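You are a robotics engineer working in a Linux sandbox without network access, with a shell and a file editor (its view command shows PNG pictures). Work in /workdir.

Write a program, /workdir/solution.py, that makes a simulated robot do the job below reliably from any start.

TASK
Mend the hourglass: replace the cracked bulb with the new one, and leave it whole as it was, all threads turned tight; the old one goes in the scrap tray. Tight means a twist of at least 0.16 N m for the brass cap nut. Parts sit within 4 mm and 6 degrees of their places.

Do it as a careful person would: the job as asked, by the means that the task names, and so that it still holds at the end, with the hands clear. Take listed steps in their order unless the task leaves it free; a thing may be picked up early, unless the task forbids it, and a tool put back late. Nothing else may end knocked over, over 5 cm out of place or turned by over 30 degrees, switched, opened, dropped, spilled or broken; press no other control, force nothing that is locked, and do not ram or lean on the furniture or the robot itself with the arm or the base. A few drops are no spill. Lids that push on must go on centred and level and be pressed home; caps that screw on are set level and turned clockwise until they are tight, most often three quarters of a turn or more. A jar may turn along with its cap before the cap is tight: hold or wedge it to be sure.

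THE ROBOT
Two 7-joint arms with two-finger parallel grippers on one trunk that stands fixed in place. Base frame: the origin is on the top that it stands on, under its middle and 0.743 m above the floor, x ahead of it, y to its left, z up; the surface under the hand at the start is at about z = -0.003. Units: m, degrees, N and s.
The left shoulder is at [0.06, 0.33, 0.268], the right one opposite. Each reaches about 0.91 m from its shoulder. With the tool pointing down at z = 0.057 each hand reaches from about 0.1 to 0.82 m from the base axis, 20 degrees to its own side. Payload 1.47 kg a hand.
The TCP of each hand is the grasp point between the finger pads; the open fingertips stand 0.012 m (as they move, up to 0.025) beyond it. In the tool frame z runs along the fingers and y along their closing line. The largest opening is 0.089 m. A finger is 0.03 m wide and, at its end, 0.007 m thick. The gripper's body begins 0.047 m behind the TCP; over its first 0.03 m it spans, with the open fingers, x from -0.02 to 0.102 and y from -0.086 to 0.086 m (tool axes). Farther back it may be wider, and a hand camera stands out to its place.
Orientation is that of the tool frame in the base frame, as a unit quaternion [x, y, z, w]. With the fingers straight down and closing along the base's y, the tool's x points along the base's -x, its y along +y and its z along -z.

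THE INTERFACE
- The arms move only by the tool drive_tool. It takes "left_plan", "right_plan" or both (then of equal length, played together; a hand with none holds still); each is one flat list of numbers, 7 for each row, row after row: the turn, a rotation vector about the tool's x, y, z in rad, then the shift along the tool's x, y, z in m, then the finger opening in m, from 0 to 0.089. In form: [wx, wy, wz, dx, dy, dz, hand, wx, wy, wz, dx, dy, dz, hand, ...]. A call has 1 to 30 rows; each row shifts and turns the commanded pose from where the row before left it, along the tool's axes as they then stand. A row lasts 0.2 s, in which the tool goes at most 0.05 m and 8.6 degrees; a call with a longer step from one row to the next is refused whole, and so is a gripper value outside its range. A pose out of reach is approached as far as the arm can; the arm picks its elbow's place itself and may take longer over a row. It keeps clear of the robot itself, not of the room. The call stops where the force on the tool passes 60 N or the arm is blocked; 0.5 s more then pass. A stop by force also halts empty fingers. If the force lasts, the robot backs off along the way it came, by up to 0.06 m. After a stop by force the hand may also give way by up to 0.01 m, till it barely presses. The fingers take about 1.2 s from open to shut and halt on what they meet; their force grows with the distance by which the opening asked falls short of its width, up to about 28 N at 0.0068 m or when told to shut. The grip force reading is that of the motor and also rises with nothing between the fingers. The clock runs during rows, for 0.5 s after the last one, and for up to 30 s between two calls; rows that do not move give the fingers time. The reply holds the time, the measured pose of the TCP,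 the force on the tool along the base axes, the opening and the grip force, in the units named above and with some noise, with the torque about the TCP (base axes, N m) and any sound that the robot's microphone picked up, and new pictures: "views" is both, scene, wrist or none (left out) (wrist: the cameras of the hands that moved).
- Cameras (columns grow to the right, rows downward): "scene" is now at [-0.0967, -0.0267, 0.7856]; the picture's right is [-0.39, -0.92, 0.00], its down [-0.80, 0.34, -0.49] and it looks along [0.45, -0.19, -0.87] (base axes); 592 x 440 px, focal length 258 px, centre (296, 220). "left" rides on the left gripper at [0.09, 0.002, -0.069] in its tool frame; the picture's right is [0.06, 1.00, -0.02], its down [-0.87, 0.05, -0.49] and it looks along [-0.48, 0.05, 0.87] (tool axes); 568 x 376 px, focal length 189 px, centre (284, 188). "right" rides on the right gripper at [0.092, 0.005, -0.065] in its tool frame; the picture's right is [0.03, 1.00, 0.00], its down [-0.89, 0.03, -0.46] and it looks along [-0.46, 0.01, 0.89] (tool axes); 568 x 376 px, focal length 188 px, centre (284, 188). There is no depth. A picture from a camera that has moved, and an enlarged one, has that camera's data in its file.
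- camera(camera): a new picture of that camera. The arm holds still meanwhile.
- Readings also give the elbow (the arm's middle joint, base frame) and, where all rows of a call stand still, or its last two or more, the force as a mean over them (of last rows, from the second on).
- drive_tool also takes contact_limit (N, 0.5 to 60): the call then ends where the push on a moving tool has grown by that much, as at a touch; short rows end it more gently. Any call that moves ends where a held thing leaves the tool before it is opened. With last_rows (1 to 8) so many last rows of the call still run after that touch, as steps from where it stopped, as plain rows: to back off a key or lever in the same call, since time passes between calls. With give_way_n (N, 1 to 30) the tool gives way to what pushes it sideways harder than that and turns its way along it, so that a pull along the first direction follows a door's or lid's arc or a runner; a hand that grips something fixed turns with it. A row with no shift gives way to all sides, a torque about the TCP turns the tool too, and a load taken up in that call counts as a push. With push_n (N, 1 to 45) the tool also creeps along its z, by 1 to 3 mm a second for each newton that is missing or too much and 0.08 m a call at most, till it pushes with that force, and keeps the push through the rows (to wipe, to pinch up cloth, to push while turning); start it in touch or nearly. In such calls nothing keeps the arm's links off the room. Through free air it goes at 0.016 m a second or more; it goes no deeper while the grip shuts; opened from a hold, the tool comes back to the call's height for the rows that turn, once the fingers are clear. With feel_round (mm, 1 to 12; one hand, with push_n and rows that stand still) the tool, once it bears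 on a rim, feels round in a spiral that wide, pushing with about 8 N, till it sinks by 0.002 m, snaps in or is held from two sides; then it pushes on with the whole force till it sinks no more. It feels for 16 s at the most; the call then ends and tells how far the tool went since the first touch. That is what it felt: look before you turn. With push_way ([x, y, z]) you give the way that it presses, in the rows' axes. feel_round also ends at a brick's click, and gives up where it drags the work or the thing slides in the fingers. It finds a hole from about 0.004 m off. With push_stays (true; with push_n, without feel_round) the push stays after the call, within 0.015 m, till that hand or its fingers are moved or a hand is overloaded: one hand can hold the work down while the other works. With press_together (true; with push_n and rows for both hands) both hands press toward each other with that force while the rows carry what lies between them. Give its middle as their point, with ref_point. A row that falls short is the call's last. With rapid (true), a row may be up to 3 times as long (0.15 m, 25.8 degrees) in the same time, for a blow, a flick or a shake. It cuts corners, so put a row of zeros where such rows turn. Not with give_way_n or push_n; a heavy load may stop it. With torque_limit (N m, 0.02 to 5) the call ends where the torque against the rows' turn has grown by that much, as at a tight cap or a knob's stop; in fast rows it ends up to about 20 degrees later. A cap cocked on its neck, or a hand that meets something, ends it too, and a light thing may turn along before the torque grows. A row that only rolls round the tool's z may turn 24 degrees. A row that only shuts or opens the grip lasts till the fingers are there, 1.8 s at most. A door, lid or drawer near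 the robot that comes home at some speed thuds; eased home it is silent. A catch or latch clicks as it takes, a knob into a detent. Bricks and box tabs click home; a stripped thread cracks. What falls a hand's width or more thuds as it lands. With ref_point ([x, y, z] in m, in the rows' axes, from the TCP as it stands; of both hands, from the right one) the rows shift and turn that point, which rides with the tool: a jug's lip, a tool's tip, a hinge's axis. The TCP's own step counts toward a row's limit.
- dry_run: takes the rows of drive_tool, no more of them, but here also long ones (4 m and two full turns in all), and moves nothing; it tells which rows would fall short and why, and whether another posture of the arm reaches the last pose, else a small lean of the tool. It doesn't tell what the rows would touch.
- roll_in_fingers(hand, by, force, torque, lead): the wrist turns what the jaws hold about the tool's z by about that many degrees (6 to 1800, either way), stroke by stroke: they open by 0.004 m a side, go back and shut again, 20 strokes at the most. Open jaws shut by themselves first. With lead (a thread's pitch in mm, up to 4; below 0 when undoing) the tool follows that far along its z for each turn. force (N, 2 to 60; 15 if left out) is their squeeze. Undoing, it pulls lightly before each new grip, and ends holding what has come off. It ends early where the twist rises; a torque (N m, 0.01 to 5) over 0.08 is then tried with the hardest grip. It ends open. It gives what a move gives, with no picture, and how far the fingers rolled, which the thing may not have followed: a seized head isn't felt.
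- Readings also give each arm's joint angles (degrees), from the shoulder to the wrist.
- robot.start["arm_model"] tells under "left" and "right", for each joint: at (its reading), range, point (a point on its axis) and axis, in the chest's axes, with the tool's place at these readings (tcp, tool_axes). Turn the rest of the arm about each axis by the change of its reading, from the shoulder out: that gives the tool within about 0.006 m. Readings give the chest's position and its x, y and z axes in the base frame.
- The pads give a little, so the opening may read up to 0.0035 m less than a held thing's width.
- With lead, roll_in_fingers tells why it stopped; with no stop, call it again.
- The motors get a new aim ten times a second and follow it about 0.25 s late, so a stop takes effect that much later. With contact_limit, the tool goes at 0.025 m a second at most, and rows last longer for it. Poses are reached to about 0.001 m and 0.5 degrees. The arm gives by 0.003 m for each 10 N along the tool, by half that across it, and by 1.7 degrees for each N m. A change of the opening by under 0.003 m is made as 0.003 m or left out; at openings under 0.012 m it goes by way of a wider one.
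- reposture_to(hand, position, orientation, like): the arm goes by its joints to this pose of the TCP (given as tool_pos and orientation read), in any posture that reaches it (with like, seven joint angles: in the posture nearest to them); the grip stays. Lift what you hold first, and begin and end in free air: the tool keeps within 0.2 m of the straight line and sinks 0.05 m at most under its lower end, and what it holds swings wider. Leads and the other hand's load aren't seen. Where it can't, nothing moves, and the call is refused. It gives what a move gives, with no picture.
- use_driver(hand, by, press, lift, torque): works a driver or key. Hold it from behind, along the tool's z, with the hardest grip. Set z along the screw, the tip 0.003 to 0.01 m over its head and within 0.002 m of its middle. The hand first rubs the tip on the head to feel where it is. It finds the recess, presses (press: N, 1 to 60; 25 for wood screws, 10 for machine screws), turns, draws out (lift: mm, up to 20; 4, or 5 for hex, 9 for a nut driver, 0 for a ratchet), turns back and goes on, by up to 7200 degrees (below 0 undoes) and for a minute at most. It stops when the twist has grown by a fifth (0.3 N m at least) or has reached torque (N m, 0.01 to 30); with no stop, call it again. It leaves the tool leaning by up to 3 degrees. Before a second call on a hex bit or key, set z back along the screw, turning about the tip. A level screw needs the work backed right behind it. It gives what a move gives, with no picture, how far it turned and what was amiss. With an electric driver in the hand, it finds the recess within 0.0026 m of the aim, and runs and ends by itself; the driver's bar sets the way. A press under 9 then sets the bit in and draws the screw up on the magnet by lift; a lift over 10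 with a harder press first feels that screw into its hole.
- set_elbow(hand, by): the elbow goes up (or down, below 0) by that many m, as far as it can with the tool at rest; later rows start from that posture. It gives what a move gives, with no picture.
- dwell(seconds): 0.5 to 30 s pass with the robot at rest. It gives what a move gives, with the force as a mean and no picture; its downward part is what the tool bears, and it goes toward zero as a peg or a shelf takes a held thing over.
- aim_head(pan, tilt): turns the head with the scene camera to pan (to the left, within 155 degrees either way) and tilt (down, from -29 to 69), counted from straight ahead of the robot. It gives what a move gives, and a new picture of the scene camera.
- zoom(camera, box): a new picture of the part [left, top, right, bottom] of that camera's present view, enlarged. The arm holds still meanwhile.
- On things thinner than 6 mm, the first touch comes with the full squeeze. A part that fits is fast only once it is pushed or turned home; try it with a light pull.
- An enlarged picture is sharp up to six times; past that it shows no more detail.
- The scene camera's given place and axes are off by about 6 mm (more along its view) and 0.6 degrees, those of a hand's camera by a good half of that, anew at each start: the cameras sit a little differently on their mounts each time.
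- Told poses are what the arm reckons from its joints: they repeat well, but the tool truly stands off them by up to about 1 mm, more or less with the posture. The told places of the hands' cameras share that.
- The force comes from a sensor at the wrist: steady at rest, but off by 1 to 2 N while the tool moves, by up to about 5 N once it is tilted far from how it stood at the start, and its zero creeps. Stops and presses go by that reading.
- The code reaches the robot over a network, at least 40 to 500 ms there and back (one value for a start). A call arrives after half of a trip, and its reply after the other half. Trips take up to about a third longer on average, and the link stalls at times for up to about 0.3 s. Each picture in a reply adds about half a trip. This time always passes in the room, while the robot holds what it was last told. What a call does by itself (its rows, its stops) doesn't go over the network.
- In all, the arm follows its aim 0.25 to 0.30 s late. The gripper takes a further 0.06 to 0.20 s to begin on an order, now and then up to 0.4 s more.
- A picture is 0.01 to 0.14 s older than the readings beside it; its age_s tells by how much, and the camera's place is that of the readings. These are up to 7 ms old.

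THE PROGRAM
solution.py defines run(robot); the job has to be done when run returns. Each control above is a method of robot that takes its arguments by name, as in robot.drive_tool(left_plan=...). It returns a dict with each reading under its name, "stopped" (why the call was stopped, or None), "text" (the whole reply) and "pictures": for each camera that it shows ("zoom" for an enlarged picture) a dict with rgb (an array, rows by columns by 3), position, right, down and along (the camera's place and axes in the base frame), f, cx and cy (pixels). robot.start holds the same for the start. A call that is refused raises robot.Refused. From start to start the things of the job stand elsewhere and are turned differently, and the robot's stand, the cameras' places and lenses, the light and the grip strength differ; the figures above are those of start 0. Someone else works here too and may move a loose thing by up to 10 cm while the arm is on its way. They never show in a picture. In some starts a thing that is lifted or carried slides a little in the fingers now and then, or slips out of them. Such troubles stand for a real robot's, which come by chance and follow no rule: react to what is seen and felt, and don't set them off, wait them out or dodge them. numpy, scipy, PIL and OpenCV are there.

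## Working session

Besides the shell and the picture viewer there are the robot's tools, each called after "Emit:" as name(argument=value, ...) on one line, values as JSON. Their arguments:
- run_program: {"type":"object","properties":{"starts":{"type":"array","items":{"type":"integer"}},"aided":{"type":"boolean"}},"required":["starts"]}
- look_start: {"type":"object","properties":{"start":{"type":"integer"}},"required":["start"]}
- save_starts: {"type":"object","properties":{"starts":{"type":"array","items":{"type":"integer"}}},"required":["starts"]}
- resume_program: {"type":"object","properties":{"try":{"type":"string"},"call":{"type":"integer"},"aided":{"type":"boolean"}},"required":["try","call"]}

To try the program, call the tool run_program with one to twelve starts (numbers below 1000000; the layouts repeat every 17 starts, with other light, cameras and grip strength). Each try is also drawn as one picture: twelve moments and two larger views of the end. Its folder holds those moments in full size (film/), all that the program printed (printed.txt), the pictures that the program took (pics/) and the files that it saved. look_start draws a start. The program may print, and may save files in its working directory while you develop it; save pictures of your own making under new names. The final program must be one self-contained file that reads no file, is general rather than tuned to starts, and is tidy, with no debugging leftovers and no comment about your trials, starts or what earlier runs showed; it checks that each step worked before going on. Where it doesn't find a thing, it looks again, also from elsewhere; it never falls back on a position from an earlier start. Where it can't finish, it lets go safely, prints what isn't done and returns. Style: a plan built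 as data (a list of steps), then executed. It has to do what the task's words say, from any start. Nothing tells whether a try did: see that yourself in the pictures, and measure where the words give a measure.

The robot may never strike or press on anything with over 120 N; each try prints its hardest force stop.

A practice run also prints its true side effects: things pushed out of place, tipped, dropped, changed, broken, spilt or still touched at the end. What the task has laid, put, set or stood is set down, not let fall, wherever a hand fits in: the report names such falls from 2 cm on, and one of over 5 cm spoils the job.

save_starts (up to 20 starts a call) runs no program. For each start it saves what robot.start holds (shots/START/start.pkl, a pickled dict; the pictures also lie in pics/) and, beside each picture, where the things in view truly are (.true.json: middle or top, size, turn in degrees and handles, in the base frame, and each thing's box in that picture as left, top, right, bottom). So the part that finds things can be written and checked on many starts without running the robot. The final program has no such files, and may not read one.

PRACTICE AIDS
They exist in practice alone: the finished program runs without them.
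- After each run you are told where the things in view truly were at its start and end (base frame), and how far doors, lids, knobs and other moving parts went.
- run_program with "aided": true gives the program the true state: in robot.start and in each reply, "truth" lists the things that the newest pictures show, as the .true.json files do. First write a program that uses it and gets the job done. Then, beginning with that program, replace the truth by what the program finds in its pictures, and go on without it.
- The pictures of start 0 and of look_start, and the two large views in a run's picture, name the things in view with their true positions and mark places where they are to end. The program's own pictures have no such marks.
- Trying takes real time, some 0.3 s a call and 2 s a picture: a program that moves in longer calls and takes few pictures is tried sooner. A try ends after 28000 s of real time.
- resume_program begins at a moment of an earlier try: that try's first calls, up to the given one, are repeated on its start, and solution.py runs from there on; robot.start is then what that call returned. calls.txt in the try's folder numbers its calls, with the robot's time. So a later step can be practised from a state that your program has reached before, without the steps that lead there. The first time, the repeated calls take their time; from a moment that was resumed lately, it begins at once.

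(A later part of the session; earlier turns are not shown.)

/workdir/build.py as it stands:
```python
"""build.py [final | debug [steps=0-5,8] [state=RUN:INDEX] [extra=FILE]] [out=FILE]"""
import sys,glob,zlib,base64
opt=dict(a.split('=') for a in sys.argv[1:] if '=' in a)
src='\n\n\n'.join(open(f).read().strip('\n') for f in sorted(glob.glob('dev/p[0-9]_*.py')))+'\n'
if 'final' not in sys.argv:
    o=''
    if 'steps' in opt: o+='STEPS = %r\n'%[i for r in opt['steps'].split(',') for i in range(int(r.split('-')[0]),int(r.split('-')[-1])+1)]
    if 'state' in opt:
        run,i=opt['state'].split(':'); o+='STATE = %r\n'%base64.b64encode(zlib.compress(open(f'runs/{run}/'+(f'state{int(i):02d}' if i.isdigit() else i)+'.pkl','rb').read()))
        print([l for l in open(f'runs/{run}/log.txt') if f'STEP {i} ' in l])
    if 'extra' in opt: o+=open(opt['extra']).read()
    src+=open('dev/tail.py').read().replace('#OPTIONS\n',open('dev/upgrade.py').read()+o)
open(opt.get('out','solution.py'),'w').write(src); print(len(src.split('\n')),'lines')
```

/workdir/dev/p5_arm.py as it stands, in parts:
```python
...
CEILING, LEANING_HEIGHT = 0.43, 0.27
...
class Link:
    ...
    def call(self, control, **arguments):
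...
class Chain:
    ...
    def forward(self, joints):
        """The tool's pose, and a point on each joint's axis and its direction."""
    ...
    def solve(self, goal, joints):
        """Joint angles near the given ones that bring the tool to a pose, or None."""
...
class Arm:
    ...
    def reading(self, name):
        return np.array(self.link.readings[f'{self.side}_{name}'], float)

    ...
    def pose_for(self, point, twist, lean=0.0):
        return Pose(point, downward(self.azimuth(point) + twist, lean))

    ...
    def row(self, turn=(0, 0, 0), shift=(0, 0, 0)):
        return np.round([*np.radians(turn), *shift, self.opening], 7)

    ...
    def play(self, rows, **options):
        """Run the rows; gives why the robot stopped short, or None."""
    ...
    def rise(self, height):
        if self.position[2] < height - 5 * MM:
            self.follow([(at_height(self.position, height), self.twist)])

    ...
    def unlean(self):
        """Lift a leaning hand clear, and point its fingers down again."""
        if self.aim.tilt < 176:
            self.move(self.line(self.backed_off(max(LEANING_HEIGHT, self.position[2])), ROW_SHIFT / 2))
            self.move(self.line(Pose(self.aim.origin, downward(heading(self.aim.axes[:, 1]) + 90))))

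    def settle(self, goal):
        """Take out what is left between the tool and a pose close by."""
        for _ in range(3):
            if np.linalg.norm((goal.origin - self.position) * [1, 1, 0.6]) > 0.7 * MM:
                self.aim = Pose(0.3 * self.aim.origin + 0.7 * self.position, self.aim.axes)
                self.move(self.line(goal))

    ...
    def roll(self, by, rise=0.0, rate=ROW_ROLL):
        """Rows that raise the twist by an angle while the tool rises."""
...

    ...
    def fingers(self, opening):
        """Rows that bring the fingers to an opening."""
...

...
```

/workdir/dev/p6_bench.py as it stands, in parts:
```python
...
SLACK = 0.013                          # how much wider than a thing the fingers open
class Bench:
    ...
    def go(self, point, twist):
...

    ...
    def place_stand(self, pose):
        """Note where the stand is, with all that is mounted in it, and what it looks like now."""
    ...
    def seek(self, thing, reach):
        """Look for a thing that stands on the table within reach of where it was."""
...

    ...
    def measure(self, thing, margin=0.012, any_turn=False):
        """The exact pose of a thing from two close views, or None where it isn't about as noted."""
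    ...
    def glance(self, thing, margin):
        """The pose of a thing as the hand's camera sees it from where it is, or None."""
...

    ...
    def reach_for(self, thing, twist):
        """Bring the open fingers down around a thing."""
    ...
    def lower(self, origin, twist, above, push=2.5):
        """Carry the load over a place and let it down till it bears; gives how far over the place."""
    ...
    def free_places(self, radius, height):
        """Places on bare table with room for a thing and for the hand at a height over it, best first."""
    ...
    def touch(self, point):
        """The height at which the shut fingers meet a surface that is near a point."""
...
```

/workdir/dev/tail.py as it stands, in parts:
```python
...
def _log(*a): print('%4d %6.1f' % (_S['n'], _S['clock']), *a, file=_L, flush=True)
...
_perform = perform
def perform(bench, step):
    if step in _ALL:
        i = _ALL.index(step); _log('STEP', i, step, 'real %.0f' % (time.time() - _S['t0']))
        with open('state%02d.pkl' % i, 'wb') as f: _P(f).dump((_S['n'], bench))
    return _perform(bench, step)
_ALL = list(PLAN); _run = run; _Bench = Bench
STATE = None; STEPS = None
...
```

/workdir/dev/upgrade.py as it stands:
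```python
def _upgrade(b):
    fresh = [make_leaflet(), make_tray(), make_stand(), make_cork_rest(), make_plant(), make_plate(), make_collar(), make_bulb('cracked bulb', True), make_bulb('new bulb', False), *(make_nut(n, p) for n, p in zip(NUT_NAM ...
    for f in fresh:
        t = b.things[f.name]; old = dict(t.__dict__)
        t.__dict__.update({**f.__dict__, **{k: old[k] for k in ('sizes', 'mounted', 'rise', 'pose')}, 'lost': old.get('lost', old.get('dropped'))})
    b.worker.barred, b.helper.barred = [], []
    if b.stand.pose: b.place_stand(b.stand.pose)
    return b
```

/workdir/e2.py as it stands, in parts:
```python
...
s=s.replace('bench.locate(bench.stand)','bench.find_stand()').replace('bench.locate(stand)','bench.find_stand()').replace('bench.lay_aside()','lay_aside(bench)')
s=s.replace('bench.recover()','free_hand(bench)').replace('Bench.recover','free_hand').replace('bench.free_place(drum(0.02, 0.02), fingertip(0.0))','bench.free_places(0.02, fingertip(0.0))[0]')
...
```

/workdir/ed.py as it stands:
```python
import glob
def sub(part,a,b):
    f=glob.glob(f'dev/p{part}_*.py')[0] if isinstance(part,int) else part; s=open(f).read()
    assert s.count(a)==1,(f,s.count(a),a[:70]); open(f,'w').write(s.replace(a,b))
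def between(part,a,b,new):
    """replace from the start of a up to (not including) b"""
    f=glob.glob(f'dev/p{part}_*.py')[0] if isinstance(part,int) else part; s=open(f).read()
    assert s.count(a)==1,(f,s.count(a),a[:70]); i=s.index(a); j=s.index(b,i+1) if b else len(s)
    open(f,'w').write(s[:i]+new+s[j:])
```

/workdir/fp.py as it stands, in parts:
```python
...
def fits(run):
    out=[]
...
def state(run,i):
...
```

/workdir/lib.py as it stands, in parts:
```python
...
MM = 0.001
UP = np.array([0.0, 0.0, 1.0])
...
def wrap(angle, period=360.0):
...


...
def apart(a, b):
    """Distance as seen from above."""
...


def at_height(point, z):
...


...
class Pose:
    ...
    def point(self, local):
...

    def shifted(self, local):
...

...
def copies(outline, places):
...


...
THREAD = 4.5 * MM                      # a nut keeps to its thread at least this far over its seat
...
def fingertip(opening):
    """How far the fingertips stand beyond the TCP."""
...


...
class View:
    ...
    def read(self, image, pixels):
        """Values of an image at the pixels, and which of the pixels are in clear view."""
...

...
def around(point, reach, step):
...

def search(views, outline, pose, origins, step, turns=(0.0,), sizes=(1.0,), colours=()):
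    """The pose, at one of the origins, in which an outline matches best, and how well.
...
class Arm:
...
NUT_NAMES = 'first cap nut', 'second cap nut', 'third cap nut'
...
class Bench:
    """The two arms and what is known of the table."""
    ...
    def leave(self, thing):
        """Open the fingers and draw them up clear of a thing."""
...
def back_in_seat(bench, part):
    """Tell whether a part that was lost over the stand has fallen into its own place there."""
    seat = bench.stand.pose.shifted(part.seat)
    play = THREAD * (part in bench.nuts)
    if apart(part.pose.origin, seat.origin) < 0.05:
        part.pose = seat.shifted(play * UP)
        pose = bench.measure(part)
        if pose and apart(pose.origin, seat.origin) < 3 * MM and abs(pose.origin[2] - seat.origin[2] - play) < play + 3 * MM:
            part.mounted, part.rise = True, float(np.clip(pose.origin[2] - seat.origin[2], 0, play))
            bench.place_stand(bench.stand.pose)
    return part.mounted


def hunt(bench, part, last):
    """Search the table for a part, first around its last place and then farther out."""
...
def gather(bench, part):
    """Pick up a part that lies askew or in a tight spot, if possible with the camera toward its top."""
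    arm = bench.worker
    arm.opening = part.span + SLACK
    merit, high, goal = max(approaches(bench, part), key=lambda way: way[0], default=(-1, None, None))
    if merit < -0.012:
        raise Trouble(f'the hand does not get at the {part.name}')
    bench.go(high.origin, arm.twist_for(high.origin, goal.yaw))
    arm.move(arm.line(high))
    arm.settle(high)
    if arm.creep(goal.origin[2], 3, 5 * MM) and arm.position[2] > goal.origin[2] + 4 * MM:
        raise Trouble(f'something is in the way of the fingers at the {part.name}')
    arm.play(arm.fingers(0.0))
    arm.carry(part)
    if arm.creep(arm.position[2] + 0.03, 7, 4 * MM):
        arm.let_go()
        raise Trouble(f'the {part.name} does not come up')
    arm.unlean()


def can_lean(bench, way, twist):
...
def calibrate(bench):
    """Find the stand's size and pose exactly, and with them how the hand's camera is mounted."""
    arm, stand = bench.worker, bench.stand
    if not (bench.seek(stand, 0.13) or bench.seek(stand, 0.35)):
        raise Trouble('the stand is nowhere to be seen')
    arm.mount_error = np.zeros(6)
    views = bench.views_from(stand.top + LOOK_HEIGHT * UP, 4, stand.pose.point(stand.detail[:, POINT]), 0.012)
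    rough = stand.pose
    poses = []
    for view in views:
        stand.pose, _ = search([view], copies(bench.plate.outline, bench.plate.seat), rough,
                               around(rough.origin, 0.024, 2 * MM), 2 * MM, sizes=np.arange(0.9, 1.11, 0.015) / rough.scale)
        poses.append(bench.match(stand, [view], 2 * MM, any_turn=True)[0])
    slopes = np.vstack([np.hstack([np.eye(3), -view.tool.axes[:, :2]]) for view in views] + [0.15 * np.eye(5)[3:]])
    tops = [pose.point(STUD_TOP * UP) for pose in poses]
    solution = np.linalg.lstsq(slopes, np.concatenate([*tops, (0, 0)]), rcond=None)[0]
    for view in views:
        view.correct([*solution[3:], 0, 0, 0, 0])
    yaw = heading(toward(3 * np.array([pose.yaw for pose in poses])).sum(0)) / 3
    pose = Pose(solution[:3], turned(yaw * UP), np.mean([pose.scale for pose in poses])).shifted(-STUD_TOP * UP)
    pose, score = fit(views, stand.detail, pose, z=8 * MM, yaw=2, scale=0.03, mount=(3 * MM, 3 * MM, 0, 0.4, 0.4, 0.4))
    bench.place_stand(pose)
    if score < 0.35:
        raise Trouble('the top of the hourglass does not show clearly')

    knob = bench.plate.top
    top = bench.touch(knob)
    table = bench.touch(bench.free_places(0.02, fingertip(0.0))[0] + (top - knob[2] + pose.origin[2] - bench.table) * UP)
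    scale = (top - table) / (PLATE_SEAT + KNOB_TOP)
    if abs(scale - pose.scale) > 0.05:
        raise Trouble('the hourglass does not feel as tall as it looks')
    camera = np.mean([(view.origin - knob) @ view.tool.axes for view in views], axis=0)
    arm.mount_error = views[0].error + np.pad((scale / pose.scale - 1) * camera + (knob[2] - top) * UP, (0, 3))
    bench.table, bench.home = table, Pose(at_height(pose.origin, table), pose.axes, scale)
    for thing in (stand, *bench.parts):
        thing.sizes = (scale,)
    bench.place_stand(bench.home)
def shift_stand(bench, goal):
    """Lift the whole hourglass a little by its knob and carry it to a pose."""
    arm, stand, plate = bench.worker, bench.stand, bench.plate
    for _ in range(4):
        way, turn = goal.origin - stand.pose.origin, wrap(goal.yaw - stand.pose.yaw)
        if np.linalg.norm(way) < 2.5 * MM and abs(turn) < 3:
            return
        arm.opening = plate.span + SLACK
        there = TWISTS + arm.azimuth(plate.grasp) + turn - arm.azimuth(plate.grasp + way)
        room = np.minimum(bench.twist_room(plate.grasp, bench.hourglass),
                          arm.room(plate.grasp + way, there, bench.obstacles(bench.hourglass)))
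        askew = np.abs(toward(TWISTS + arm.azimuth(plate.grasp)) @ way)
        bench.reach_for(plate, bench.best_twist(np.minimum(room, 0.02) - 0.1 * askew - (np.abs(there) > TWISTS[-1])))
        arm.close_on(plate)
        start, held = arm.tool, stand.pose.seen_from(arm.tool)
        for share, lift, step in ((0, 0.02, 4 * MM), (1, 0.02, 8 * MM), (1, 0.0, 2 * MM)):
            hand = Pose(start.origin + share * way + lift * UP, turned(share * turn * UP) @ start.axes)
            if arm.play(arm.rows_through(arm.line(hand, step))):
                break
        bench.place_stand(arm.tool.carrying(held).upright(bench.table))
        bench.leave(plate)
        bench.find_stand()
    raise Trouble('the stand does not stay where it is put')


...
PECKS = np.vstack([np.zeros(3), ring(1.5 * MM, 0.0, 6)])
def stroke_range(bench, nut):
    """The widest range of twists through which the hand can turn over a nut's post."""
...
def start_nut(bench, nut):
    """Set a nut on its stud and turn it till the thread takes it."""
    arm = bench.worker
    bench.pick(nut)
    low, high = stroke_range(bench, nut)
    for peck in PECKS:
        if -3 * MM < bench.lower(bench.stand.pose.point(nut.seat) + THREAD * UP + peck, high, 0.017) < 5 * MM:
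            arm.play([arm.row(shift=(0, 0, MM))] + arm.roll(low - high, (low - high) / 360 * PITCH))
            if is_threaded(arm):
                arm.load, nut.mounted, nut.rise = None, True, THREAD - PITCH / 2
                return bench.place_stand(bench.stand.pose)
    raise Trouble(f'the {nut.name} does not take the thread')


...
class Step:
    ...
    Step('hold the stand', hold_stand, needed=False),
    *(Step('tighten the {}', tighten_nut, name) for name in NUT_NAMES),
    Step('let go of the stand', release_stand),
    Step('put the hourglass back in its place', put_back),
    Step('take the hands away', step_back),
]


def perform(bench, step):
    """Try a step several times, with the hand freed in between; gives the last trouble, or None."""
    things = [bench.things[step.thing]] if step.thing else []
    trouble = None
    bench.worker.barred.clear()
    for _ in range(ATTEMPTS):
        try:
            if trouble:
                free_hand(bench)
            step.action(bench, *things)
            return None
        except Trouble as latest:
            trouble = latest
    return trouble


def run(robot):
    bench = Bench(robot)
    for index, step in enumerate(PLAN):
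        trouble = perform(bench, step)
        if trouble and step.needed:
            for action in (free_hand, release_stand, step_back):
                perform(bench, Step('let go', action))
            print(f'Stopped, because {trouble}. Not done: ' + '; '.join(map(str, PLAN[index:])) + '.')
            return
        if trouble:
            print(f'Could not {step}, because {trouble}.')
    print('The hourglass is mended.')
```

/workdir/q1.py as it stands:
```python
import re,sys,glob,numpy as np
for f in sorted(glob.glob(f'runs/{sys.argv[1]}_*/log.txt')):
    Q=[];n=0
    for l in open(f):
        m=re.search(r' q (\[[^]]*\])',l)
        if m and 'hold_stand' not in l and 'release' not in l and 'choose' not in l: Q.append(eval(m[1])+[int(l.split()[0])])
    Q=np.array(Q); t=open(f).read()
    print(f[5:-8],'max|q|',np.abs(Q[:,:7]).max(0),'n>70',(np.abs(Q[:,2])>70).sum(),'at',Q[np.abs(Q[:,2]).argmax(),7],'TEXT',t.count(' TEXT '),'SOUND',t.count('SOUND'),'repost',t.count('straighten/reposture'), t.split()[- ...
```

```bash
cd /workdir; mkdir -p dev/old6 && cp dev/p*.py dev/old6/; python q1.py 023; cat > tq.py <<'E'
import re,sys,glob
for f in sorted(glob.glob(f'runs/{sys.argv[1]}*/log.txt')):
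    on=False;o='';tw=0
    for l in open(f):
        if ' STEP ' in l: on='tighten' in l; o+=' ||' if on else ''
        m=re.search(r'tw(-?\d+) F .* T (-?[\d.]+)',l)
        if on and m:
            t=int(m[1])
            if ('tighten_nut/stroke ' in l and t<=tw and ' w 0.03' not in l) or re.search(r'/tighten_nut \d',l) or re.search(r' tighten_nut \d',l): o+=' %d%s%s'%(tw-t,'S' if 'STOP' in l else ':',m[2].replace('0.','.'))
            if 'fit' not in l: tw=t
        if on and 'fit match stand' in l: o+=' y%s'%re.search(r' y(-?[\d.]+)',l)[1] if 'Y' in sys.argv else ''
    print(f[14:-8],o)
E
python tq.py 023; python tq.py 022
```

```text
023_start0 max|q| [ 96  80  64 164  49 100 158] n>70 0 at 243 TEXT 0 SOUND 0 repost 22 1757
023_start34 max|q| [ 96  80 118 164  47 107 150] n>70 8 at 244 TEXT 0 SOUND 0 repost 19 1825
023_start35 max|q| [106  50  70 168  47  99 169] n>70 0 at 428 TEXT 0 SOUND 0 repost 14 1999
023_start36 max|q| [112  53  67 169  30 101 162] n>70 0 at 389 TEXT 0 SOUND 0 repost 15 1937
023_start37 max|q| [ 85  55  66 167  35  98 156] n>70 0 at 357 TEXT 0 SOUND 0 repost 20 1586
023_start39 max|q| [ 90  49  56 168  30 100 155] n>70 0 at 299 TEXT 0 SOUND 0 repost 12 2076
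023_start40 max|q| [120  78  54 167  48 105 147] n>70 0 at 377 TEXT 0 SOUND 0 repost 29 1846
023_start43 max|q| [104  57  62 172  47  99 156] n>70 0 at 386 TEXT 0 SOUND 0 repost 19 2242
023_start45 max|q| [ 95  65  41 168  35  98 154] n>70 0 at 103 TEXT 0 SOUND 0 repost 21 1871
023_start46 max|q| [ 95  55  62 166  35 100 154] n>70 0 at 240 TEXT 0 SOUND 0 repost 14 1611
023_start49 max|q| [109  70  61 168  48 100 154] n>70 0 at 248 TEXT 0 SOUND 0 repost 12 1835
023_start50 max|q| [ 95  44  47 168  28 100 155] n>70 0 at 513 TEXT 0 SOUND 0 repost 12 2370
0  || 9S-.05 0S-.17 7:.15 || 8S-.23 4S-.21 7:.29 || 2S-.2 6S-.27 7:.28
34  || 20S-.12 1S-.09 7:.24 || 16S-.07 1S-.08 7:.16 || 23S-.11 1S-.11 7:.2
35  || 21S-.13 3S-.08 8:.3 || 12S-.16 1S-.12 7:.21 || 4S-.14 2S-.17 7:.15
36  || 36S-.02 7S-.08 8:.27 || 61S-.04 1S-.04 8:.14 || 52S-.02 26S-.06 7:.25
37  || 40S-.13 17S-.18 7:.24 || 14S-.13 1S-.07 8:.26 || 22S-.13 5S-.17 7:.31
39  || 12S-.15 0S-.08 7:.24 || 11S-.07 1S-.15 7:.16 || 10S-.15 1S-.14 8:.2
40  || 90:.21 90:.18 90:.22 7S-.02 8:.21 || 24S.0 1S-.01 7:.21 || 4S-.01 19S-.07 8:.19
43  || 6S-.17 1S-.2 7:.33 || 8S-.23 1S-.12 7:.43 || 8S-.14 1S-.23 7:.35
45  || 28S-.15 5S-.18 7:.23 || 23S-.17 2S-.12 7:.21 || 1S-.09 15S-.16 8:.23
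46  || 18S-.21 0S-.17 7:.29 || 9S-.18 1S-.14 7:.23 || 10S-.13 1S-.22 8:.1
49  || 7S-.25 1S-.2 7:.2 || 18S-.22 1S-.19 7:.36 || 20S-.23 1S-.25 7:.34
50  || 90:.11 90:.15 90:.15 3S.03 8:.17 || 90:.03 90:.06 90:.05 34S-.04 7:.2 || 90:.02 88:.0 90:-.02 2S.0 8:.13
0 
1  || 3S-.11 2S-.21 7:.22 || 2S-.13 2S-.22 7:.16 || 32S-.16 9S-.22 7:.29
10  || 15S-.11 1S-.06 8:.29 || 27S-.14 3S-.14 7:.26 || 13S-.1 2S-.14 7:.31
13  || 34S-.26 2S-.25 7:.14 || 14S-.21 1S-.17 8:.16 || 10S-.22 2S-.16 7:.29
14  || 12S-.13 2S-.17 7:.23 || 41S-.09 2S-.19 8:.12 || 11S-.11 1S-.18 7:.22
27  || 90:.17 46S-.01 15S-.1 8:.2 || 87S.01 9S-.05 7:.19 || 40:.08 40:.13 40:.13 11S-.06 8:.15
4  || 7S-.17 1S-.23 7:.37 || 8S-.14 1S-.22 6:.37 || 8S-.25 1S-.14 7:.23
6  || 9S-.12 1S-.19 7:.27 || 6S-.24 1S-.15 7:.23 || 19S-.21 1S-.26 7:.38
7  || 11S-.01 1S-.08 8:.15 || 27S-.05 1S-.09 8:.29 || 32S-.09 9S-.11 8:.19
8  || 90:.14 90:.15 90:.11 28S-.07 7:.21 || 90:.21 90:.2 90:.19 26S-.04 7:.24 || 90:.05 90:.07 90:.03 1S.01 8:.18
```

```bash
cd /workdir && cat > ty.py <<'E'
import re,sys,glob,fp
from lib import *
for run in sys.argv[1:]:
    L=open(f'runs/{run}/log.txt').read().split('\n')
    st={int(l.split()[3]):int(l.split()[0]) for l in L if ' STEP ' in l}
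    F=fp.fits(run); b=fp.state(run,18)
    for k in range(3):
        seat=b.stand.pose.point(b.nuts[k].seat); o=[]
        for a,z in ((14+k,15+k),(18+k,19+k),(21,23)):
            ys=[]
            for d in F:
                if st[a]<d['n']<=st[z]:
                    ts=[t for t in d['truth'] if 'nut' in t['name'] and apart(t['centre'],seat)<.02]; s=[t for t in d['truth'] if 'plate' in t['name']]
                    if ts and s: ys.append('%d'%wrap(ts[0]['yaw']-s[0]['yaw']))
            o.append(' '.join(ys[-3:] if a<17 else ys[:1] if a==21 else ys[1:]))
        print(run,k,' | '.join(o))
    print(st[17],st[18])
E
python ty.py 023_start50 022_start8 022_start27 023_start40 023_start36 023_start43; cat dev/x1.py | head -30
```

```text
023_start50 0 -146 34 32 | 32 20 19 19 | 19
023_start50 1 58 -127 -127 | -127 -132 -133 -134 | -133
023_start50 2 -162 127 125 | 126 123 122 122 | 122
631 644
022_start8 0 -57 159 158 | 159 148 147 147 | 147
022_start8 1 21 133 | 159 148 148 148 | 147
022_start8 2 -35 173 175 | 175 167 166 166 | 166
501 514
022_start27 0 -98 12 16 | 15 4 4 | 4
022_start27 1 -53 46 46 | 46 45 | 45
022_start27 2 69 169 166 | 166 162 161 161 | 161
525 539
023_start40 0 8 -115 -113 | -113 -122 -122 -123 | -122
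023_start40 1 -39 -167 -167 | -167 -167 | -167
023_start40 2 8 -144 -144 | -144 -145 | -145
535 550
023_start36 0 -31 57 49 | 48 39 | 38
023_start36 1 -65 14 15 | 15 8 | 9
023_start36 2 -60 10 10 | 10 10 | 10
573 586
023_start43 0 -71 31 31 | 31 26 | 22
023_start43 1 8 65 | 43 35 | 28
023_start43 2 156 130 131 | 131 123 | 118
688 703
def exp(bench):
    arm = bench.worker
    for a in sorted((bench.worker, bench.helper), key=lambda arm: abs(arm.position[1])):
        a.rise(CEILING); a.reposture(LOOKOUT)
    bench.helper.reposture(np.array([60, -20, -60, 100, 0, 100, 0.0]))
    for P, tw in (((0.3, 0.0, 0.33), 70), ((0.33, 0.3, 0.3), -120)):
        P = np.array(P)
        arm.follow([(P, tw)])
        goal = arm.pose_for(P, tw); cmd = np.zeros(3)
        def show(tag): _log('X', tag, 'cmd', (cmd * 1e3).round(1), 'at', ((arm.position - P) * 1e3).round(1), 'rot', turn_of(arm.tool.axes @ goal.axes.T).round(2))
        show('arrive')
        for k in range(2): bench.link.call('dwell', seconds=0.5); show('dwell')
        arm.play([arm.row()]); show('zero')
        for d in ((0, .7, 0), (0, -.7, 0), (.5, 0, 0), (.5, 0, 0), (-1, 0, 0), (0, 0, .7), (0, 3, 0), (0, -3, 0)):
            d = np.array(d) * MM; cmd = cmd + d
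            arm.play([arm.row(shift=d @ goal.axes)]); show('step')
            bench.link.call('dwell', seconds=1.0); show('  dwell')
    for P, tw in (((0.2, -0.1, 0.3), 0), ((0.14, 0.08, 0.3), 100), ((0.3, -0.15, 0.3), -100), ((0.14, 0.08, 0.3), 100), ((0.2, -0.1, 0.3), 0)):
        arm.follow([(np.array(P), tw)])
    _log('X elbow', arm.reading('elbow'))
    r = bench.link.call('set_elbow', hand='left', by=0.15); _log('X elbow', arm.reading('elbow'), r['text'][:300])
    for P, tw in (((0.14, 0.08, 0.3), 100), ((0.3, -0.15, 0.3), -100), ((0.4, 0.3, 0.3), 100), ((0.2, -0.1, 0.3), 0)):
        arm.follow([(np.array(P), tw)])
    sg = arm.chain.spindles[0, 2]
    q = arm.chain.solve(arm.tool, np.array([sg * arm.azimuth(arm.position), 0, 0, 120, 0, 60, -sg * arm.twist])); _log('X', q)
    arm.reposture(q)
    r = bench.link.call('set_elbow', hand='left', by=0.15); _log('X elbow', arm.reading('elbow'), r['text'][:300])
    for k in range(3):
        arm.play(arm.roll(140)); arm.play(arm.roll(-280)); arm.play(arm.roll(140))
    for P, tw in (((0.4, 0.3, 0.3), 0), ((0.2, -0.1, 0.3), 0), ((0.4, 0.3, 0.3), 0), ((0.2, -0.1, 0.3), 0)):
```

```bash
cd /workdir && cat > dev/x3.py <<'E'
def exp(bench):
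    arm = bench.worker; nut = bench.nuts[2]
    arm.opening = nut.span + SLACK
    low, high = stroke_range(bench, nut); mid = (low + high) / 2
    bench.go(nut.grasp + 0.04 * UP, mid + 45)
    bench.place_stand(bench.glance(bench.stand, 0.02) or bench.stand.pose)
    bench.reach_for(nut, mid + 45)
    def ty():
        T = bench.link.readings['truth']
        n = [t for t in T if 'nut' in t['name'] and apart(t['centre'], nut.pose.origin) < .02]; s = [t for t in T if 'plate' in t['name']]
        return wrap(n[0]['yaw'] - s[0]['yaw']) if n and s else 999
    def now(): return '%.1f/%.2f/%d' % (arm.twist - mid, arm.reading('torque')[2], ty())
    def steps(tag, n, d):
        o = [now()]
        for k in range(n):
            arm.play(arm.roll(d) + [arm.row()] * 2); o.append(now())
        _log('X', tag, 'grip', arm.reading('grip_force'), ' '.join(o))
    def regrip(tw):
        arm.play(arm.fingers(nut.span + SLACK) + arm.roll(tw - arm.twist)); bench.place_stand(bench.glance(bench.stand, 0.01)); arm.settle(arm.pose_for(nut.grasp, tw)); _log('X open', now()); arm.play(arm.fingers(0.0))
    arm.play(arm.fingers(0.0))
    steps('A', 30, -2)
    steps('back', 25, 3)
    regrip(mid + 45)
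    steps('B', 50, -2)
    regrip(mid + 45)
    r = bench.link.call('roll_in_fingers', hand=arm.side, by=120, force=60, torque=0.17); _log('X roll', now(), r['text'][:400].replace('\n', ' | '), r['stopped'])
    arm.aim = arm.tool; regrip(mid + 45)
    r = bench.link.call('roll_in_fingers', hand=arm.side, by=120, force=60, torque=0.3, lead=0.1); _log('X roll', now(), r['text'][:400].replace('\n', ' | '), r['stopped'])
    arm.aim = arm.tool; regrip(mid + 45)
PLAN = [Step('exp', exp)]
ATTEMPTS = 1
E
python build.py debug state=023_start50:18 extra=dev/x3.py
```

```text
[' 644 1182.4 STEP 18 tighten the first cap nut real 1765\n']
2103 lines
```

Emit:
resume_program(try="023_start50", call=644, aided=true)

```text
start 50: the program ran to its end; ended at 1371 s after 129 calls; force stops 0; side effects: hg nut2 is still touched; hg base is still touched; picture: runs/024_start50/film.png
truly, at the start (base frame, m): hourglass stand middle [0.235, -0.276, 0.076], turned -119.0 degrees; new bulb middle [0.41, -0.196, 0.056], turned 150.0 degrees; walnut top plate middle [0.235, -0.276, 0.158], turned -119.0 degrees; brass cap nut middle [0.279, -0.3, 0.162], turned -119.0 degrees; brass cap nut middle [0.235, -0.226, 0.162], turned -119.0 degrees; brass cap nut middle [0.193, -0.301, 0.162], turned -119.0 degrees; cracked bulb middle [0.235, -0.276, 0.075], turned -119.0 degrees; scrap top [0.293, 0.162, -0.005], turned -108.0 degrees; leaflet middle [0.527, 0.125, 0.118], turned -101.0 degrees; aloe plant middle [0.578, -0.556, 0.139], turned -96.0 degrees; cork rest middle [0.264, 0.001, -0.001], turned -107.0 degrees; scrap tray middle [0.293, 0.162, 0.008], turned -108.0 degrees
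truly, at the end (base frame, m): hourglass stand middle [0.293, -0.195, 0.076], turned -137.0 degrees; new bulb middle [0.294, -0.196, 0.075], turned 69.0 degrees; cork collar middle [0.294, -0.195, 0.137], turned -128.0 degrees; walnut top plate middle [0.294, -0.195, 0.158], turned -137.0 degrees; brass cap nut middle [0.327, -0.231, 0.162], turned -105.0 degrees; brass cap nut middle [0.308, -0.148, 0.162], turned 96.0 degrees; brass cap nut middle [0.245, -0.206, 0.162], turned -16.0 degrees; cracked bulb middle [0.298, 0.17, 0.06], turned -65.0 degrees; scrap top [0.293, 0.162, -0.005], turned -108.0 degrees; cork rest middle [0.264, 0.001, -0.001], turned -107.0 degrees; scrap tray middle [0.293, 0.162, 0.008], turned -108.0 degrees; aloe plant middle [0.578, -0.556, 0.139], turned -96.0 degrees; leaflet middle [0.527, 0.125, 0.118], turned -101.0 degrees
The hourglass is mended.
```

```bash
cd /workdir && grep " X " runs/024_start50/log.txt | sed 's/0\.\([0-9][0-9]\)/.\1/g' | cut -c1-900
```

```text
 681 1231.8 X A grip 28.1 44.8/-.02/126 43.1/.04/126 40.9/.09/126 39.2/.18/125 37.2/.19/125 35.2/.18/124 33.1/.18/124 31.1/.17/124 29.3/.17/124 27.0/.14/124 25.2/.16/123 23.3/.16/123 21.2/.13/123 19.1/.14/123 17.2/.11/123 15.1/.10/123 13.2/.09/123 11.1/.11/123 9.2/.06/123 7.2/.07/123 5.0/.05/123 3.0/.07/123 0.9/.04/123 -1.1/.02/123 -3.0/.03/123 -5.1/.03/123 -7.2/.03/123 -8.9/.06/123 -10.8/.12/123 -12.7/.16/123 -14.8/.20/123
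 706 1262.2 X back grip 28.3 -14.8/.20/123 -12.2/-.01/123 -9.5/-.04/123 -6.4/-.12/125 -3.4/-.08/128 -0.5/-.06/131 2.6/-.06/134 5.8/.02/137 8.8/.01/140 12.0/.00/143 14.9/.02/146 17.9/.00/149 20.7/.00/152 23.8/.01/156 26.9/.01/159 30.0/.02/162 33.1/.01/165 35.8/.01/168 38.8/.00/171 41.9/.01/174 45.0/.01/177 47.6/.01/-180 50.8/.01/-177 53.9/.00/-174 56.7/.01/-171 60.1/.01/-168
 709 1265.3 X open 45.2/.01/-168
 760 1327.5 X B grip 27.4 45.1/.01/-168 43.1/.02/-170 40.9/.02/-172 38.9/.02/-174 36.9/.02/-176 34.8/.02/-178 33.0/.02/-180 31.0/.02/178 29.0/.02/176 26.8/.02/174 25.0/.02/172 22.9/.02/170 21.0/.02/168 19.2/.02/166 17.0/.01/164 14.9/.01/161 13.0/.01/159 10.9/.01/157 9.2/.02/156 7.2/.02/154 5.1/.00/151 3.1/.01/150 1.0/.00/147 -1.1/.00/145 -3.2/.00/143 -5.0/.01/141 -6.8/.01/139 -9.0/.04/137 -10.8/.03/135 -12.8/.08/133 -14.8/.13/131 -16.6/.13/130 -18.5/.15/128 -20.8/.12/126 -22.9/.18/126 -24.9/.13/126 -26.8/.09/126 -28.9/.10/126 -30.8/.09/126 -33.0/.09/126 -35.0/.06/126 -36.8/.00/126 -39.2/-.01/126 -40.8/.01/126 -42.8/.00/126 -44.8/.05/126 -46.9/.05/126 -49.0/.07/126 -50.8/.19/126 -52.4/.17/125 -54.6/.16/124
 762 1329.9 X open 44.5/.00/124
 764 1344.5 X roll 34.7/.01/122 clock: 1344.5 | left_tool_pos: [.245, -.2061, .1812] | left_orientation: [0.9, .436, .001, 0.0] | left_force: [0.2, -0.4, -0.3] | left_mean force: [.27, -.52, -0.5] | left_torque: [.05, .02, .01] | left_width: .0284 | left_grip_force: 0.1 | left_joint angles: [47.9, 23.0, 27.1, 97.4, -11.7, 62.4, 130.3] | left_elbow: [.1479, .197, .5197] | right_tool_pos: [.2875, -.2591, .0382] | right_orientation: [-0 the twist at the wrist rose to the torque asked for
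 767 1347.1 X open 44.9/.01/122
 769 1365.8 X roll -74.0/.02/121 clock: 1365.8 | left_tool_pos: [.2445, -.2061, .1811] | left_orientation: [.879, -.477, -.001, 0.0] | left_force: [0.1, -0.5, -0.4] | left_mean force: [.17, -.47, -.41] | left_torque: [.06, 0.0, .02] | left_width: .0293 | left_grip_force: 0.0 | left_joint angles: [42.6, 24.3, 33.7, 97.3, -14.8, 63.0, 23.7] | left_elbow: [.158, .1999, .5169] | right_tool_pos: [.2876, -.2591, .0382] | right_orientation: None
 772 1369.3 X open 44.9/.01/121
```

```bash
cd /workdir; cat > ev.py <<'E'
"""unusual events of a batch"""
import re,sys,glob,numpy as np
for f in sorted(glob.glob(f'runs/{sys.argv[1]}*/log.txt')):
    o=[];step=0;low={}
    for l in open(f):
        w=l.split()
        if len(w)<3: continue
        if w[2]=='STEP': step=int(w[3])
        m=re.search(r'fit (\w+) ([a-z ]+) ([\d.]+) .*moved \[([^]]*)\]',l)
        if m and step>2:
            d=np.array(m[4].split(),float); k=m[2].split()[-1]; low[k]=min(low.get(k,1),float(m[3]))
            if np.abs(d).max()>3.5: o.append(f"{w[0]}/s{step} {m[1][:2]} {k} {m[3][1:]} {d.round().astype(int).tolist()}")
        if w[2]=='lowered' and abs(float(w[3]))>2.6: o.append(f'{w[0]}/s{step} low {w[3]}')
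        if w[2] in('examine','TROUBLE','SOUND','TEXT','REFUSED'): o.append(f'{w[0]}/s{step} '+' '.join(w[2:7]))
    print(f[14:-8],'min',' '.join('%s%.0f'%(k[:2],v*100) for k,v in low.items()),'|','; '.join(o)[:int(sys.argv[2]) if sys.argv[2:] else 330].replace(', ',','))
E
python ev.py 023; python ev.py 022
```

```text
0 min st40 pl59 co82 bu86 nu51 | 
34 min st39 pl61 co80 bu85 nu49 | 
35 min st35 pl63 co74 bu80 nu50 | 320/s11 ma bulb .88 [1,10,0]; 529/s15 ma stand .51 [-7,1,0]; 594/s16 ma stand .55 [0,-6,0]
36 min st35 pl53 co79 bu82 nu48 | 
37 min st42 pl60 co73 bu85 nu47 | 
39 min st33 pl44 co81 bu81 nu50 | 323/s11 sl bulb .84 [0,0,-5]; 423/s14 ma stand .43 [4,1,0]
40 min st35 pl59 co76 bu80 nu50 | 284/s11 ma bulb .82 [4,0,1]; 629/s22 ma stand .55 [-6,-3,1]
43 min st33 pl60 co65 bu80 nu48 | 183/s6 ma stand .47 [8,-4,0]; 246/s6 ma stand .45 [4,-1,0]; 495/s14 ma stand .49 [0,-7,0]; 534/s15 ma stand .47 [-4,-2,0]
45 min st35 pl48 co77 bu80 nu52 | 304/s11 ma bulb .88 [0,5,1]
46 min st39 pl52 co57 bu79 nu42 | 389/s14 ma stand .45 [5,4,0]
49 min st34 pl55 co76 bu81 nu46 | 261/s11 ma bulb .85 [4,2,1]
50 min st38 pl62 co83 bu82 nu49 | 338/s11 ma bulb .88 [-4,-2,1]; 475/s14 ma stand .49 [4,5,0]; 540/s15 ma stand .49 [-7,0,0]
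0 min st45 pl61 co91 | 224/s9 TEXT ['right hand out of; 224/s9 TROUBLE the right arm fell; 227/s9 TEXT ['right hand out of; 227/s9 TROUBLE the right arm fell; 230/s9 TEXT ['right hand out of; 230/s9 TROUBLE the right arm fell; 233/s9 TEXT ['right hand out of; 233/s9 TROUBLE the right arm fell; 236/s9 TEXT ['right hand out of; 236/s9 TROUBLE the right 
1 min st44 pl64 co70 bu83 nu50 | 304/s11 ma bulb .90 [0,4,0]; 349/s12 TEXT ['left hand out of; 349/s12 TROUBLE the left arm fell; 351/s12 TEXT ['left hand out of; 351/s12 TROUBLE the left arm fell; 353/s12 TEXT ['left hand out of; 354/s12 TEXT ['left hand out of; 354/s12 TROUBLE the left arm fell; 356/s12 REFUSED reposture_to ['straighten','straighten','rep
10 min st42 pl56 co64 bu83 nu45 | 267/s11 ma bulb .86 [2,6,2]
13 min st40 pl64 co77 bu83 nu49 | 389/s14 ma stand .49 [10,4,0]; 446/s15 ma stand .49 [-4,-1,0]; 497/s16 ma stand .40 [-2,-6,0]; 531/s17 TROUBLE the other hand does
14 min st37 pl55 co73 bu66 nu51 | 
27 min st40 pl45 co63 bu84 nu45 | 
4 min st43 pl63 co76 bu85 nu52 | 231/s11 ma bulb .86 [-3,4,1]
6 min st37 pl54 co75 bu83 nu54 | 
7 min st34 pl49 co70 bu82 nu48 | 348/s13 TROUBLE the top plate slipped; 362/s13 examine top plate True 0.61
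8 min st50 pl59 co79 bu83 nu50 | 494/s16 ma stand .56 [2,-9,0]
```

```bash
cd /workdir && python - <<'E'
from ed import *
between(8,"def run(robot):",None,'''def run(robot):
    bench, undone = Bench(robot), []
    for index, step in enumerate(PLAN):
        trouble = perform(bench, step)
        if trouble:
            print(f'Could not {step}, because {trouble}.')
            undone += PLAN[index:] if step.needed else [step]
            for way_out in RETREAT if step.needed else RETREAT[:1]:
                perform(bench, way_out)
            if step.needed:
                break
    print('Not done: ' + '; '.join(map(str, undone)) + '.' if undone else 'The hourglass is mended.')
''')
sub(8,"""    *(Step('tighten the {}', tighten_nut, name) for name in NUT_NAMES),""","""    *(Step('tighten the {}', tighten_nut, name, needed=False) for name in NUT_NAMES),""")
sub(8,"""    Step('take the hands away', step_back),
]
""","""    Step('take the hands away', step_back),
]

RETREAT = [
    Step('free the working hand', free_hand),
    Step('let go of the stand', release_stand),
    Step('take the hands away', step_back),
]
""")
E
python build.py final out=lib.py; awk 'length>120 {print FILENAME": "FNR": "$0}' dev/p*.py; python -m pyflakes lib.py 2>&1 | head; python -m pycodestyle --max-line-length=120 lib.py 2>&1 | head -5
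```

```text
1953 lines
dev/p6_bench.py: 235:             pose, _ = search([view], thing.detail, thing.pose, around(thing.pose.origin, 2 * MM, MM), MM, range(-16, 17))
dev/p7_fallen.py: 49:         if pose and apart(pose.origin, seat.origin) < 3 * MM and abs(pose.origin[2] - seat.origin[2] - play) < play + 3 * MM:
dev/p8_steps.py: 77:                                around(rough.origin, 0.024, 2 * MM), 2 * MM, sizes=np.arange(0.9, 1.11, 0.015) / rough.scale)
dev/p8_steps.py: 93:     table = bench.touch(bench.free_places(0.02, fingertip(0.0))[0] + (top - knob[2] + pose.origin[2] - bench.table) * UP)
dev/p8_steps.py: 256:         low = helper.chain.solve(way[-1], max(seeds, key=lambda seed: (helper.chain.forward(seed)[0].axes * axes).sum()))
dev/p8_steps.py: 423:         if abs(bench.lower(seat + peck, twist, stand.top[2] + 0.013 - seat[2], 7 if part is bench.plate else 4)) < 3 * MM:
python3.13: No module named pyflakes
python3.13: No module named pycodestyle
```

```bash
cd /workdir && python - <<'E'
from ed import *
sub(6,"""            pose, _ = search([view], thing.detail, thing.pose, around(thing.pose.origin, 2 * MM, MM), MM, range(-16, 17))
""","""            places = around(thing.pose.origin, 2 * MM, MM)
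            pose, _ = search([view], thing.detail, thing.pose, places, MM, range(-16, 17))
""")
between(7,"    seat = bench.stand.pose.shifted(part.seat)\n    play","    return part.mounted\n\n\ndef hunt",'''    play = THREAD * (part in bench.nuts)
    seat = bench.stand.pose.shifted(part.seat + play * UP)
    if apart(part.pose.origin, seat.origin) < 0.05:
        part.pose = seat
        pose = bench.measure(part)
        if pose and np.all(np.abs(pose.origin - seat.origin) < 3 * MM + play * UP):
            part.mounted, part.rise = True, float(np.clip(play + pose.origin[2] - seat.origin[2], 0, play))
            bench.place_stand(bench.stand.pose)
''')
sub(8,"""    rough = stand.pose
    poses = []
    for view in views:
        stand.pose, _ = search([view], copies(bench.plate.outline, bench.plate.seat), rough,
                               around(rough.origin, 0.024, 2 * MM), 2 * MM, sizes=np.arange(0.9, 1.11, 0.015) / rough.scale)
""","""    rough, poses = stand.pose, []
    places, sizes = around(rough.origin, 0.024, 2 * MM), np.arange(0.9, 1.11, 0.015) / rough.scale
    for view in views:
        stand.pose, _ = search([view], copies(plate.outline, plate.seat), rough, places, 2 * MM, sizes=sizes)
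""")
sub(8,"""    arm, stand = bench.worker, bench.stand
    if not (bench.seek(stand, 0.13)""","""    arm, stand, plate = bench.worker, bench.stand, bench.plate
    if not (bench.seek(stand, 0.13)""")
sub(8,"""    knob = bench.plate.top
    top = bench.touch(knob)
    table = bench.touch(bench.free_places(0.02, fingertip(0.0))[0] + (top - knob[2] + pose.origin[2] - bench.table) * UP)
""","""    knob = plate.top
    top = bench.touch(knob)
    table = bench.touch(at_height(bench.free_places(0.02, fingertip(0.0))[0], pose.origin[2] + top - knob[2]))
""")
sub(8,"""        low = helper.chain.solve(way[-1], max(seeds, key=lambda seed: (helper.chain.forward(seed)[0].axes * axes).sum()))
""","""        nearest = max(seeds, key=lambda seed: (helper.chain.forward(seed)[0].axes * axes).sum())
        low = helper.chain.solve(way[-1], nearest)
""")
sub(8,"""    for peck in PECKS:
        if abs(bench.lower(seat + peck, twist, stand.top[2] + 0.013 - seat[2], 7 if part is bench.plate else 4)) < 3 * MM:
""","""    above, push = stand.top[2] + 0.013 - seat[2], 7 if part is bench.plate else 4
    for peck in PECKS:
        if abs(bench.lower(seat + peck, twist, above, push)) < 3 * MM:
""")
sub(8,"        except Trouble as latest:","        except Exception as latest:    # whatever goes wrong, the hands still have to let go safely")
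sub(7,"""    arm.unlean()
    arm.rise(LEANING_HEIGHT)""","""    arm.unlean()
    with suppress(Trouble):
        arm.rise(LEANING_HEIGHT)""")
E
cat dev/x2.py | head -40
```

```text
_rng = np.random.default_rng(); _play = Arm.play; Arm.carry, Bench.lower = _carry, _lower
def _dplay(self, rows, **o):
    t = self.load
    if t and 'travel' in [f.name for f in traceback.extract_stack()]:
        k = int(_rng.integers(0, max(len(rows) - 3, 1))); self.opening = min(t.span + 0.012, 0.088); self.load = None; t.dropped = True
        _play(self, [np.append(r[:6], self.opening if i >= k else 0.0) for i, r in enumerate(rows[:k + 3])], **o)
        t.pose = self.tool.carrying(self.held); raise KeyError
    return _play(self, rows, **o)
Arm.play = _dplay
_taken = []
def shoot(bench, t):
    arm = bench.worker; arm.rise(0.29); bench.straighten(); arm.opening = 0.088; vs = []; tr = {}
    for point, twist in bench.lookouts(at_height(t.pose.origin, 0.3)):
        bench.go(point, twist); vs.append(arm.view()); tr.update({(x['name'], tuple(x.get('centre', ()))): x for x in _S['truth']})
    _S['truth'] = list(tr.values()); _keep('wide ' + t.name, vs, t.outline, t.pose)
    with open('drop%d.pkl' % _S['n'], 'wb') as f: _P(f).dump((_S['n'], bench))
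    name = {'top plate': 'walnut top plate'}.get(t.name, 'brass cap nut' if 'nut' in t.name else t.name)
    c = [x for x in _S['truth'] if x['name'] == name and not ('nut' in name and any(np.linalg.norm(o.pose.origin - x['centre']) < 0.022 for o in bench.nuts if o is not t))]
    if not c: return print('DROP', t.name, 'unseen')
    x = c[0]; _log('DROP', t.name, 'from', t.pose.origin, 'to', x['centre'], 'tilt', x['tilt'], 'd %.3f' % apart(x['centre'], t.pose.origin), 'stand %.3f' % apart(x['centre'], bench.stand.pose.origin))
    t.pose = Pose(at_height(x['centre'], x['foot_top_z'][0]), np.eye(3), t.pose.scale); t.dropped = False
    t.bulk = drum(max(x['size'][:2]) / 2 if x['tilt'] < 10 else max(x['size']) / 2, x['foot_top_z'][1] - x['foot_top_z'][0])
    with suppress(Trouble):
        vs = bench.views_from(at_height(t.top, bench.skyline(t) + LOOK_HEIGHT), 2, np.array([x['centre']]), 0.012 + max(x['size']) / 2)
        _keep('close ' + t.name, vs, t.outline, t.pose)
def dropper(action):
    def f(bench, t):
        try: action(bench, t)
        except KeyError:
            with suppress(Trouble): shoot(bench, t)
    return f
for _i in range(4, 11): _ALL[_i] = Step(_ALL[_i].words, dropper(_ALL[_i].action), _ALL[_i].thing, needed=False)
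ATTEMPTS = 2
```

```bash
cd /workdir && python - <<'E'
from ed import *
sub('dev/tail.py',"    return _perform(bench, step)\n","""    def guarded(*a):
        try: step.action(*a)
        except Trouble: raise
        except Exception: _log('CRASH', traceback.format_exc()); print('CRASH', traceback.format_exc()[-250:]); raise
    _S['step'] = _ALL.index(step) if step in _ALL else -1
    r = _perform(bench, Step(step.words, guarded, step.thing))
    if '_after' in globals(): _after(bench, _S['step'])
    return r
_fh = free_hand
def free_hand(bench):
    try: _fh(bench)
    except Trouble: raise
    except Exception: _log('CRASH', traceback.format_exc()); print('CRASH', traceback.format_exc()[-250:]); raise
""")
E
cat > dev/x4.py <<'E'
_rng = np.random.default_rng(); _play = Arm.play
_drops = {int(s): int(_rng.integers(2, 26)) for s in [_rng.choice([4, 5, 6, 8, 9, 9]), _rng.choice([11, 11, 12]), _rng.choice([14, 15, 16])]}
def _dplay(self, rows, **o):
    t, s = self.load, _S.get('step')
    if t and s in _drops:
        k = _drops[s]; _drops[s] -= len(rows)
        if k < len(rows):
            del _drops[s]; _log('FORCED DROP', t.name, k, len(rows))
            rows = [*rows, *[self.row()] * (2 + max(k + 3 - len(rows), 0))]
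            rows = [np.append(r[:6], min(t.span + 0.012, 0.088) if k <= i < k + 3 else 0.0) for i, r in enumerate(rows)]
    return _play(self, rows, **o)
Arm.play = _dplay
E
cat > dev/x5.py <<'E'
def _after(bench, i):
    if i != 20: return
    arm = bench.worker; out = []
    for nut in bench.nuts:
      with suppress(Exception):
        arm.opening = nut.span + SLACK
        low, high = stroke_range(bench, nut); mid = (low + high) / 2
        bench.go(nut.grasp + 0.04 * UP, mid)
        bench.place_stand(bench.glance(bench.stand, 0.02) or bench.stand.pose)
        bench.reach_for(nut, mid)
        def ty():
            T = bench.link.readings['truth']
            n = [t for t in T if 'nut' in t['name'] and apart(t['centre'], nut.pose.origin) < .02]; s = [t for t in T if 'plate' in t['name']]
            return n[0]['yaw'] - s[0]['yaw']
        y = ty(); arm.play(arm.fingers(0.0) + arm.roll(45, rate=8)); arm.play(arm.roll(22 - wrap(ty() - y), rate=8)); z = arm.reading('torque')[2]; D = []
        for k in range(11):
            arm.play(arm.roll(-2) + [arm.row()] * 2); D.append((wrap(ty() - y), arm.reading('torque')[2] - z))
        _log('AUDIT z%.2f' % z, ' '.join('%d/%.0f' % (a, 100 * b) for a, b in D))
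      bench.leave(nut)
E
cat dev/x4.py dev/x5.py > dev/x45.py; python build.py final out=lib.py; python build.py debug extra=dev/x45.py; python mock.py 19 | cut -c1-100
```

```text
1956 lines
2123 lines
   no IK [ 0.431 -0.282  0.43 ]
2 views 3 walls [-0.8  1. ] err [5, 3, 8, 1] 4s left [ 60. -85.] shift [0. 0.] [304, 304, 304] [0.23
```

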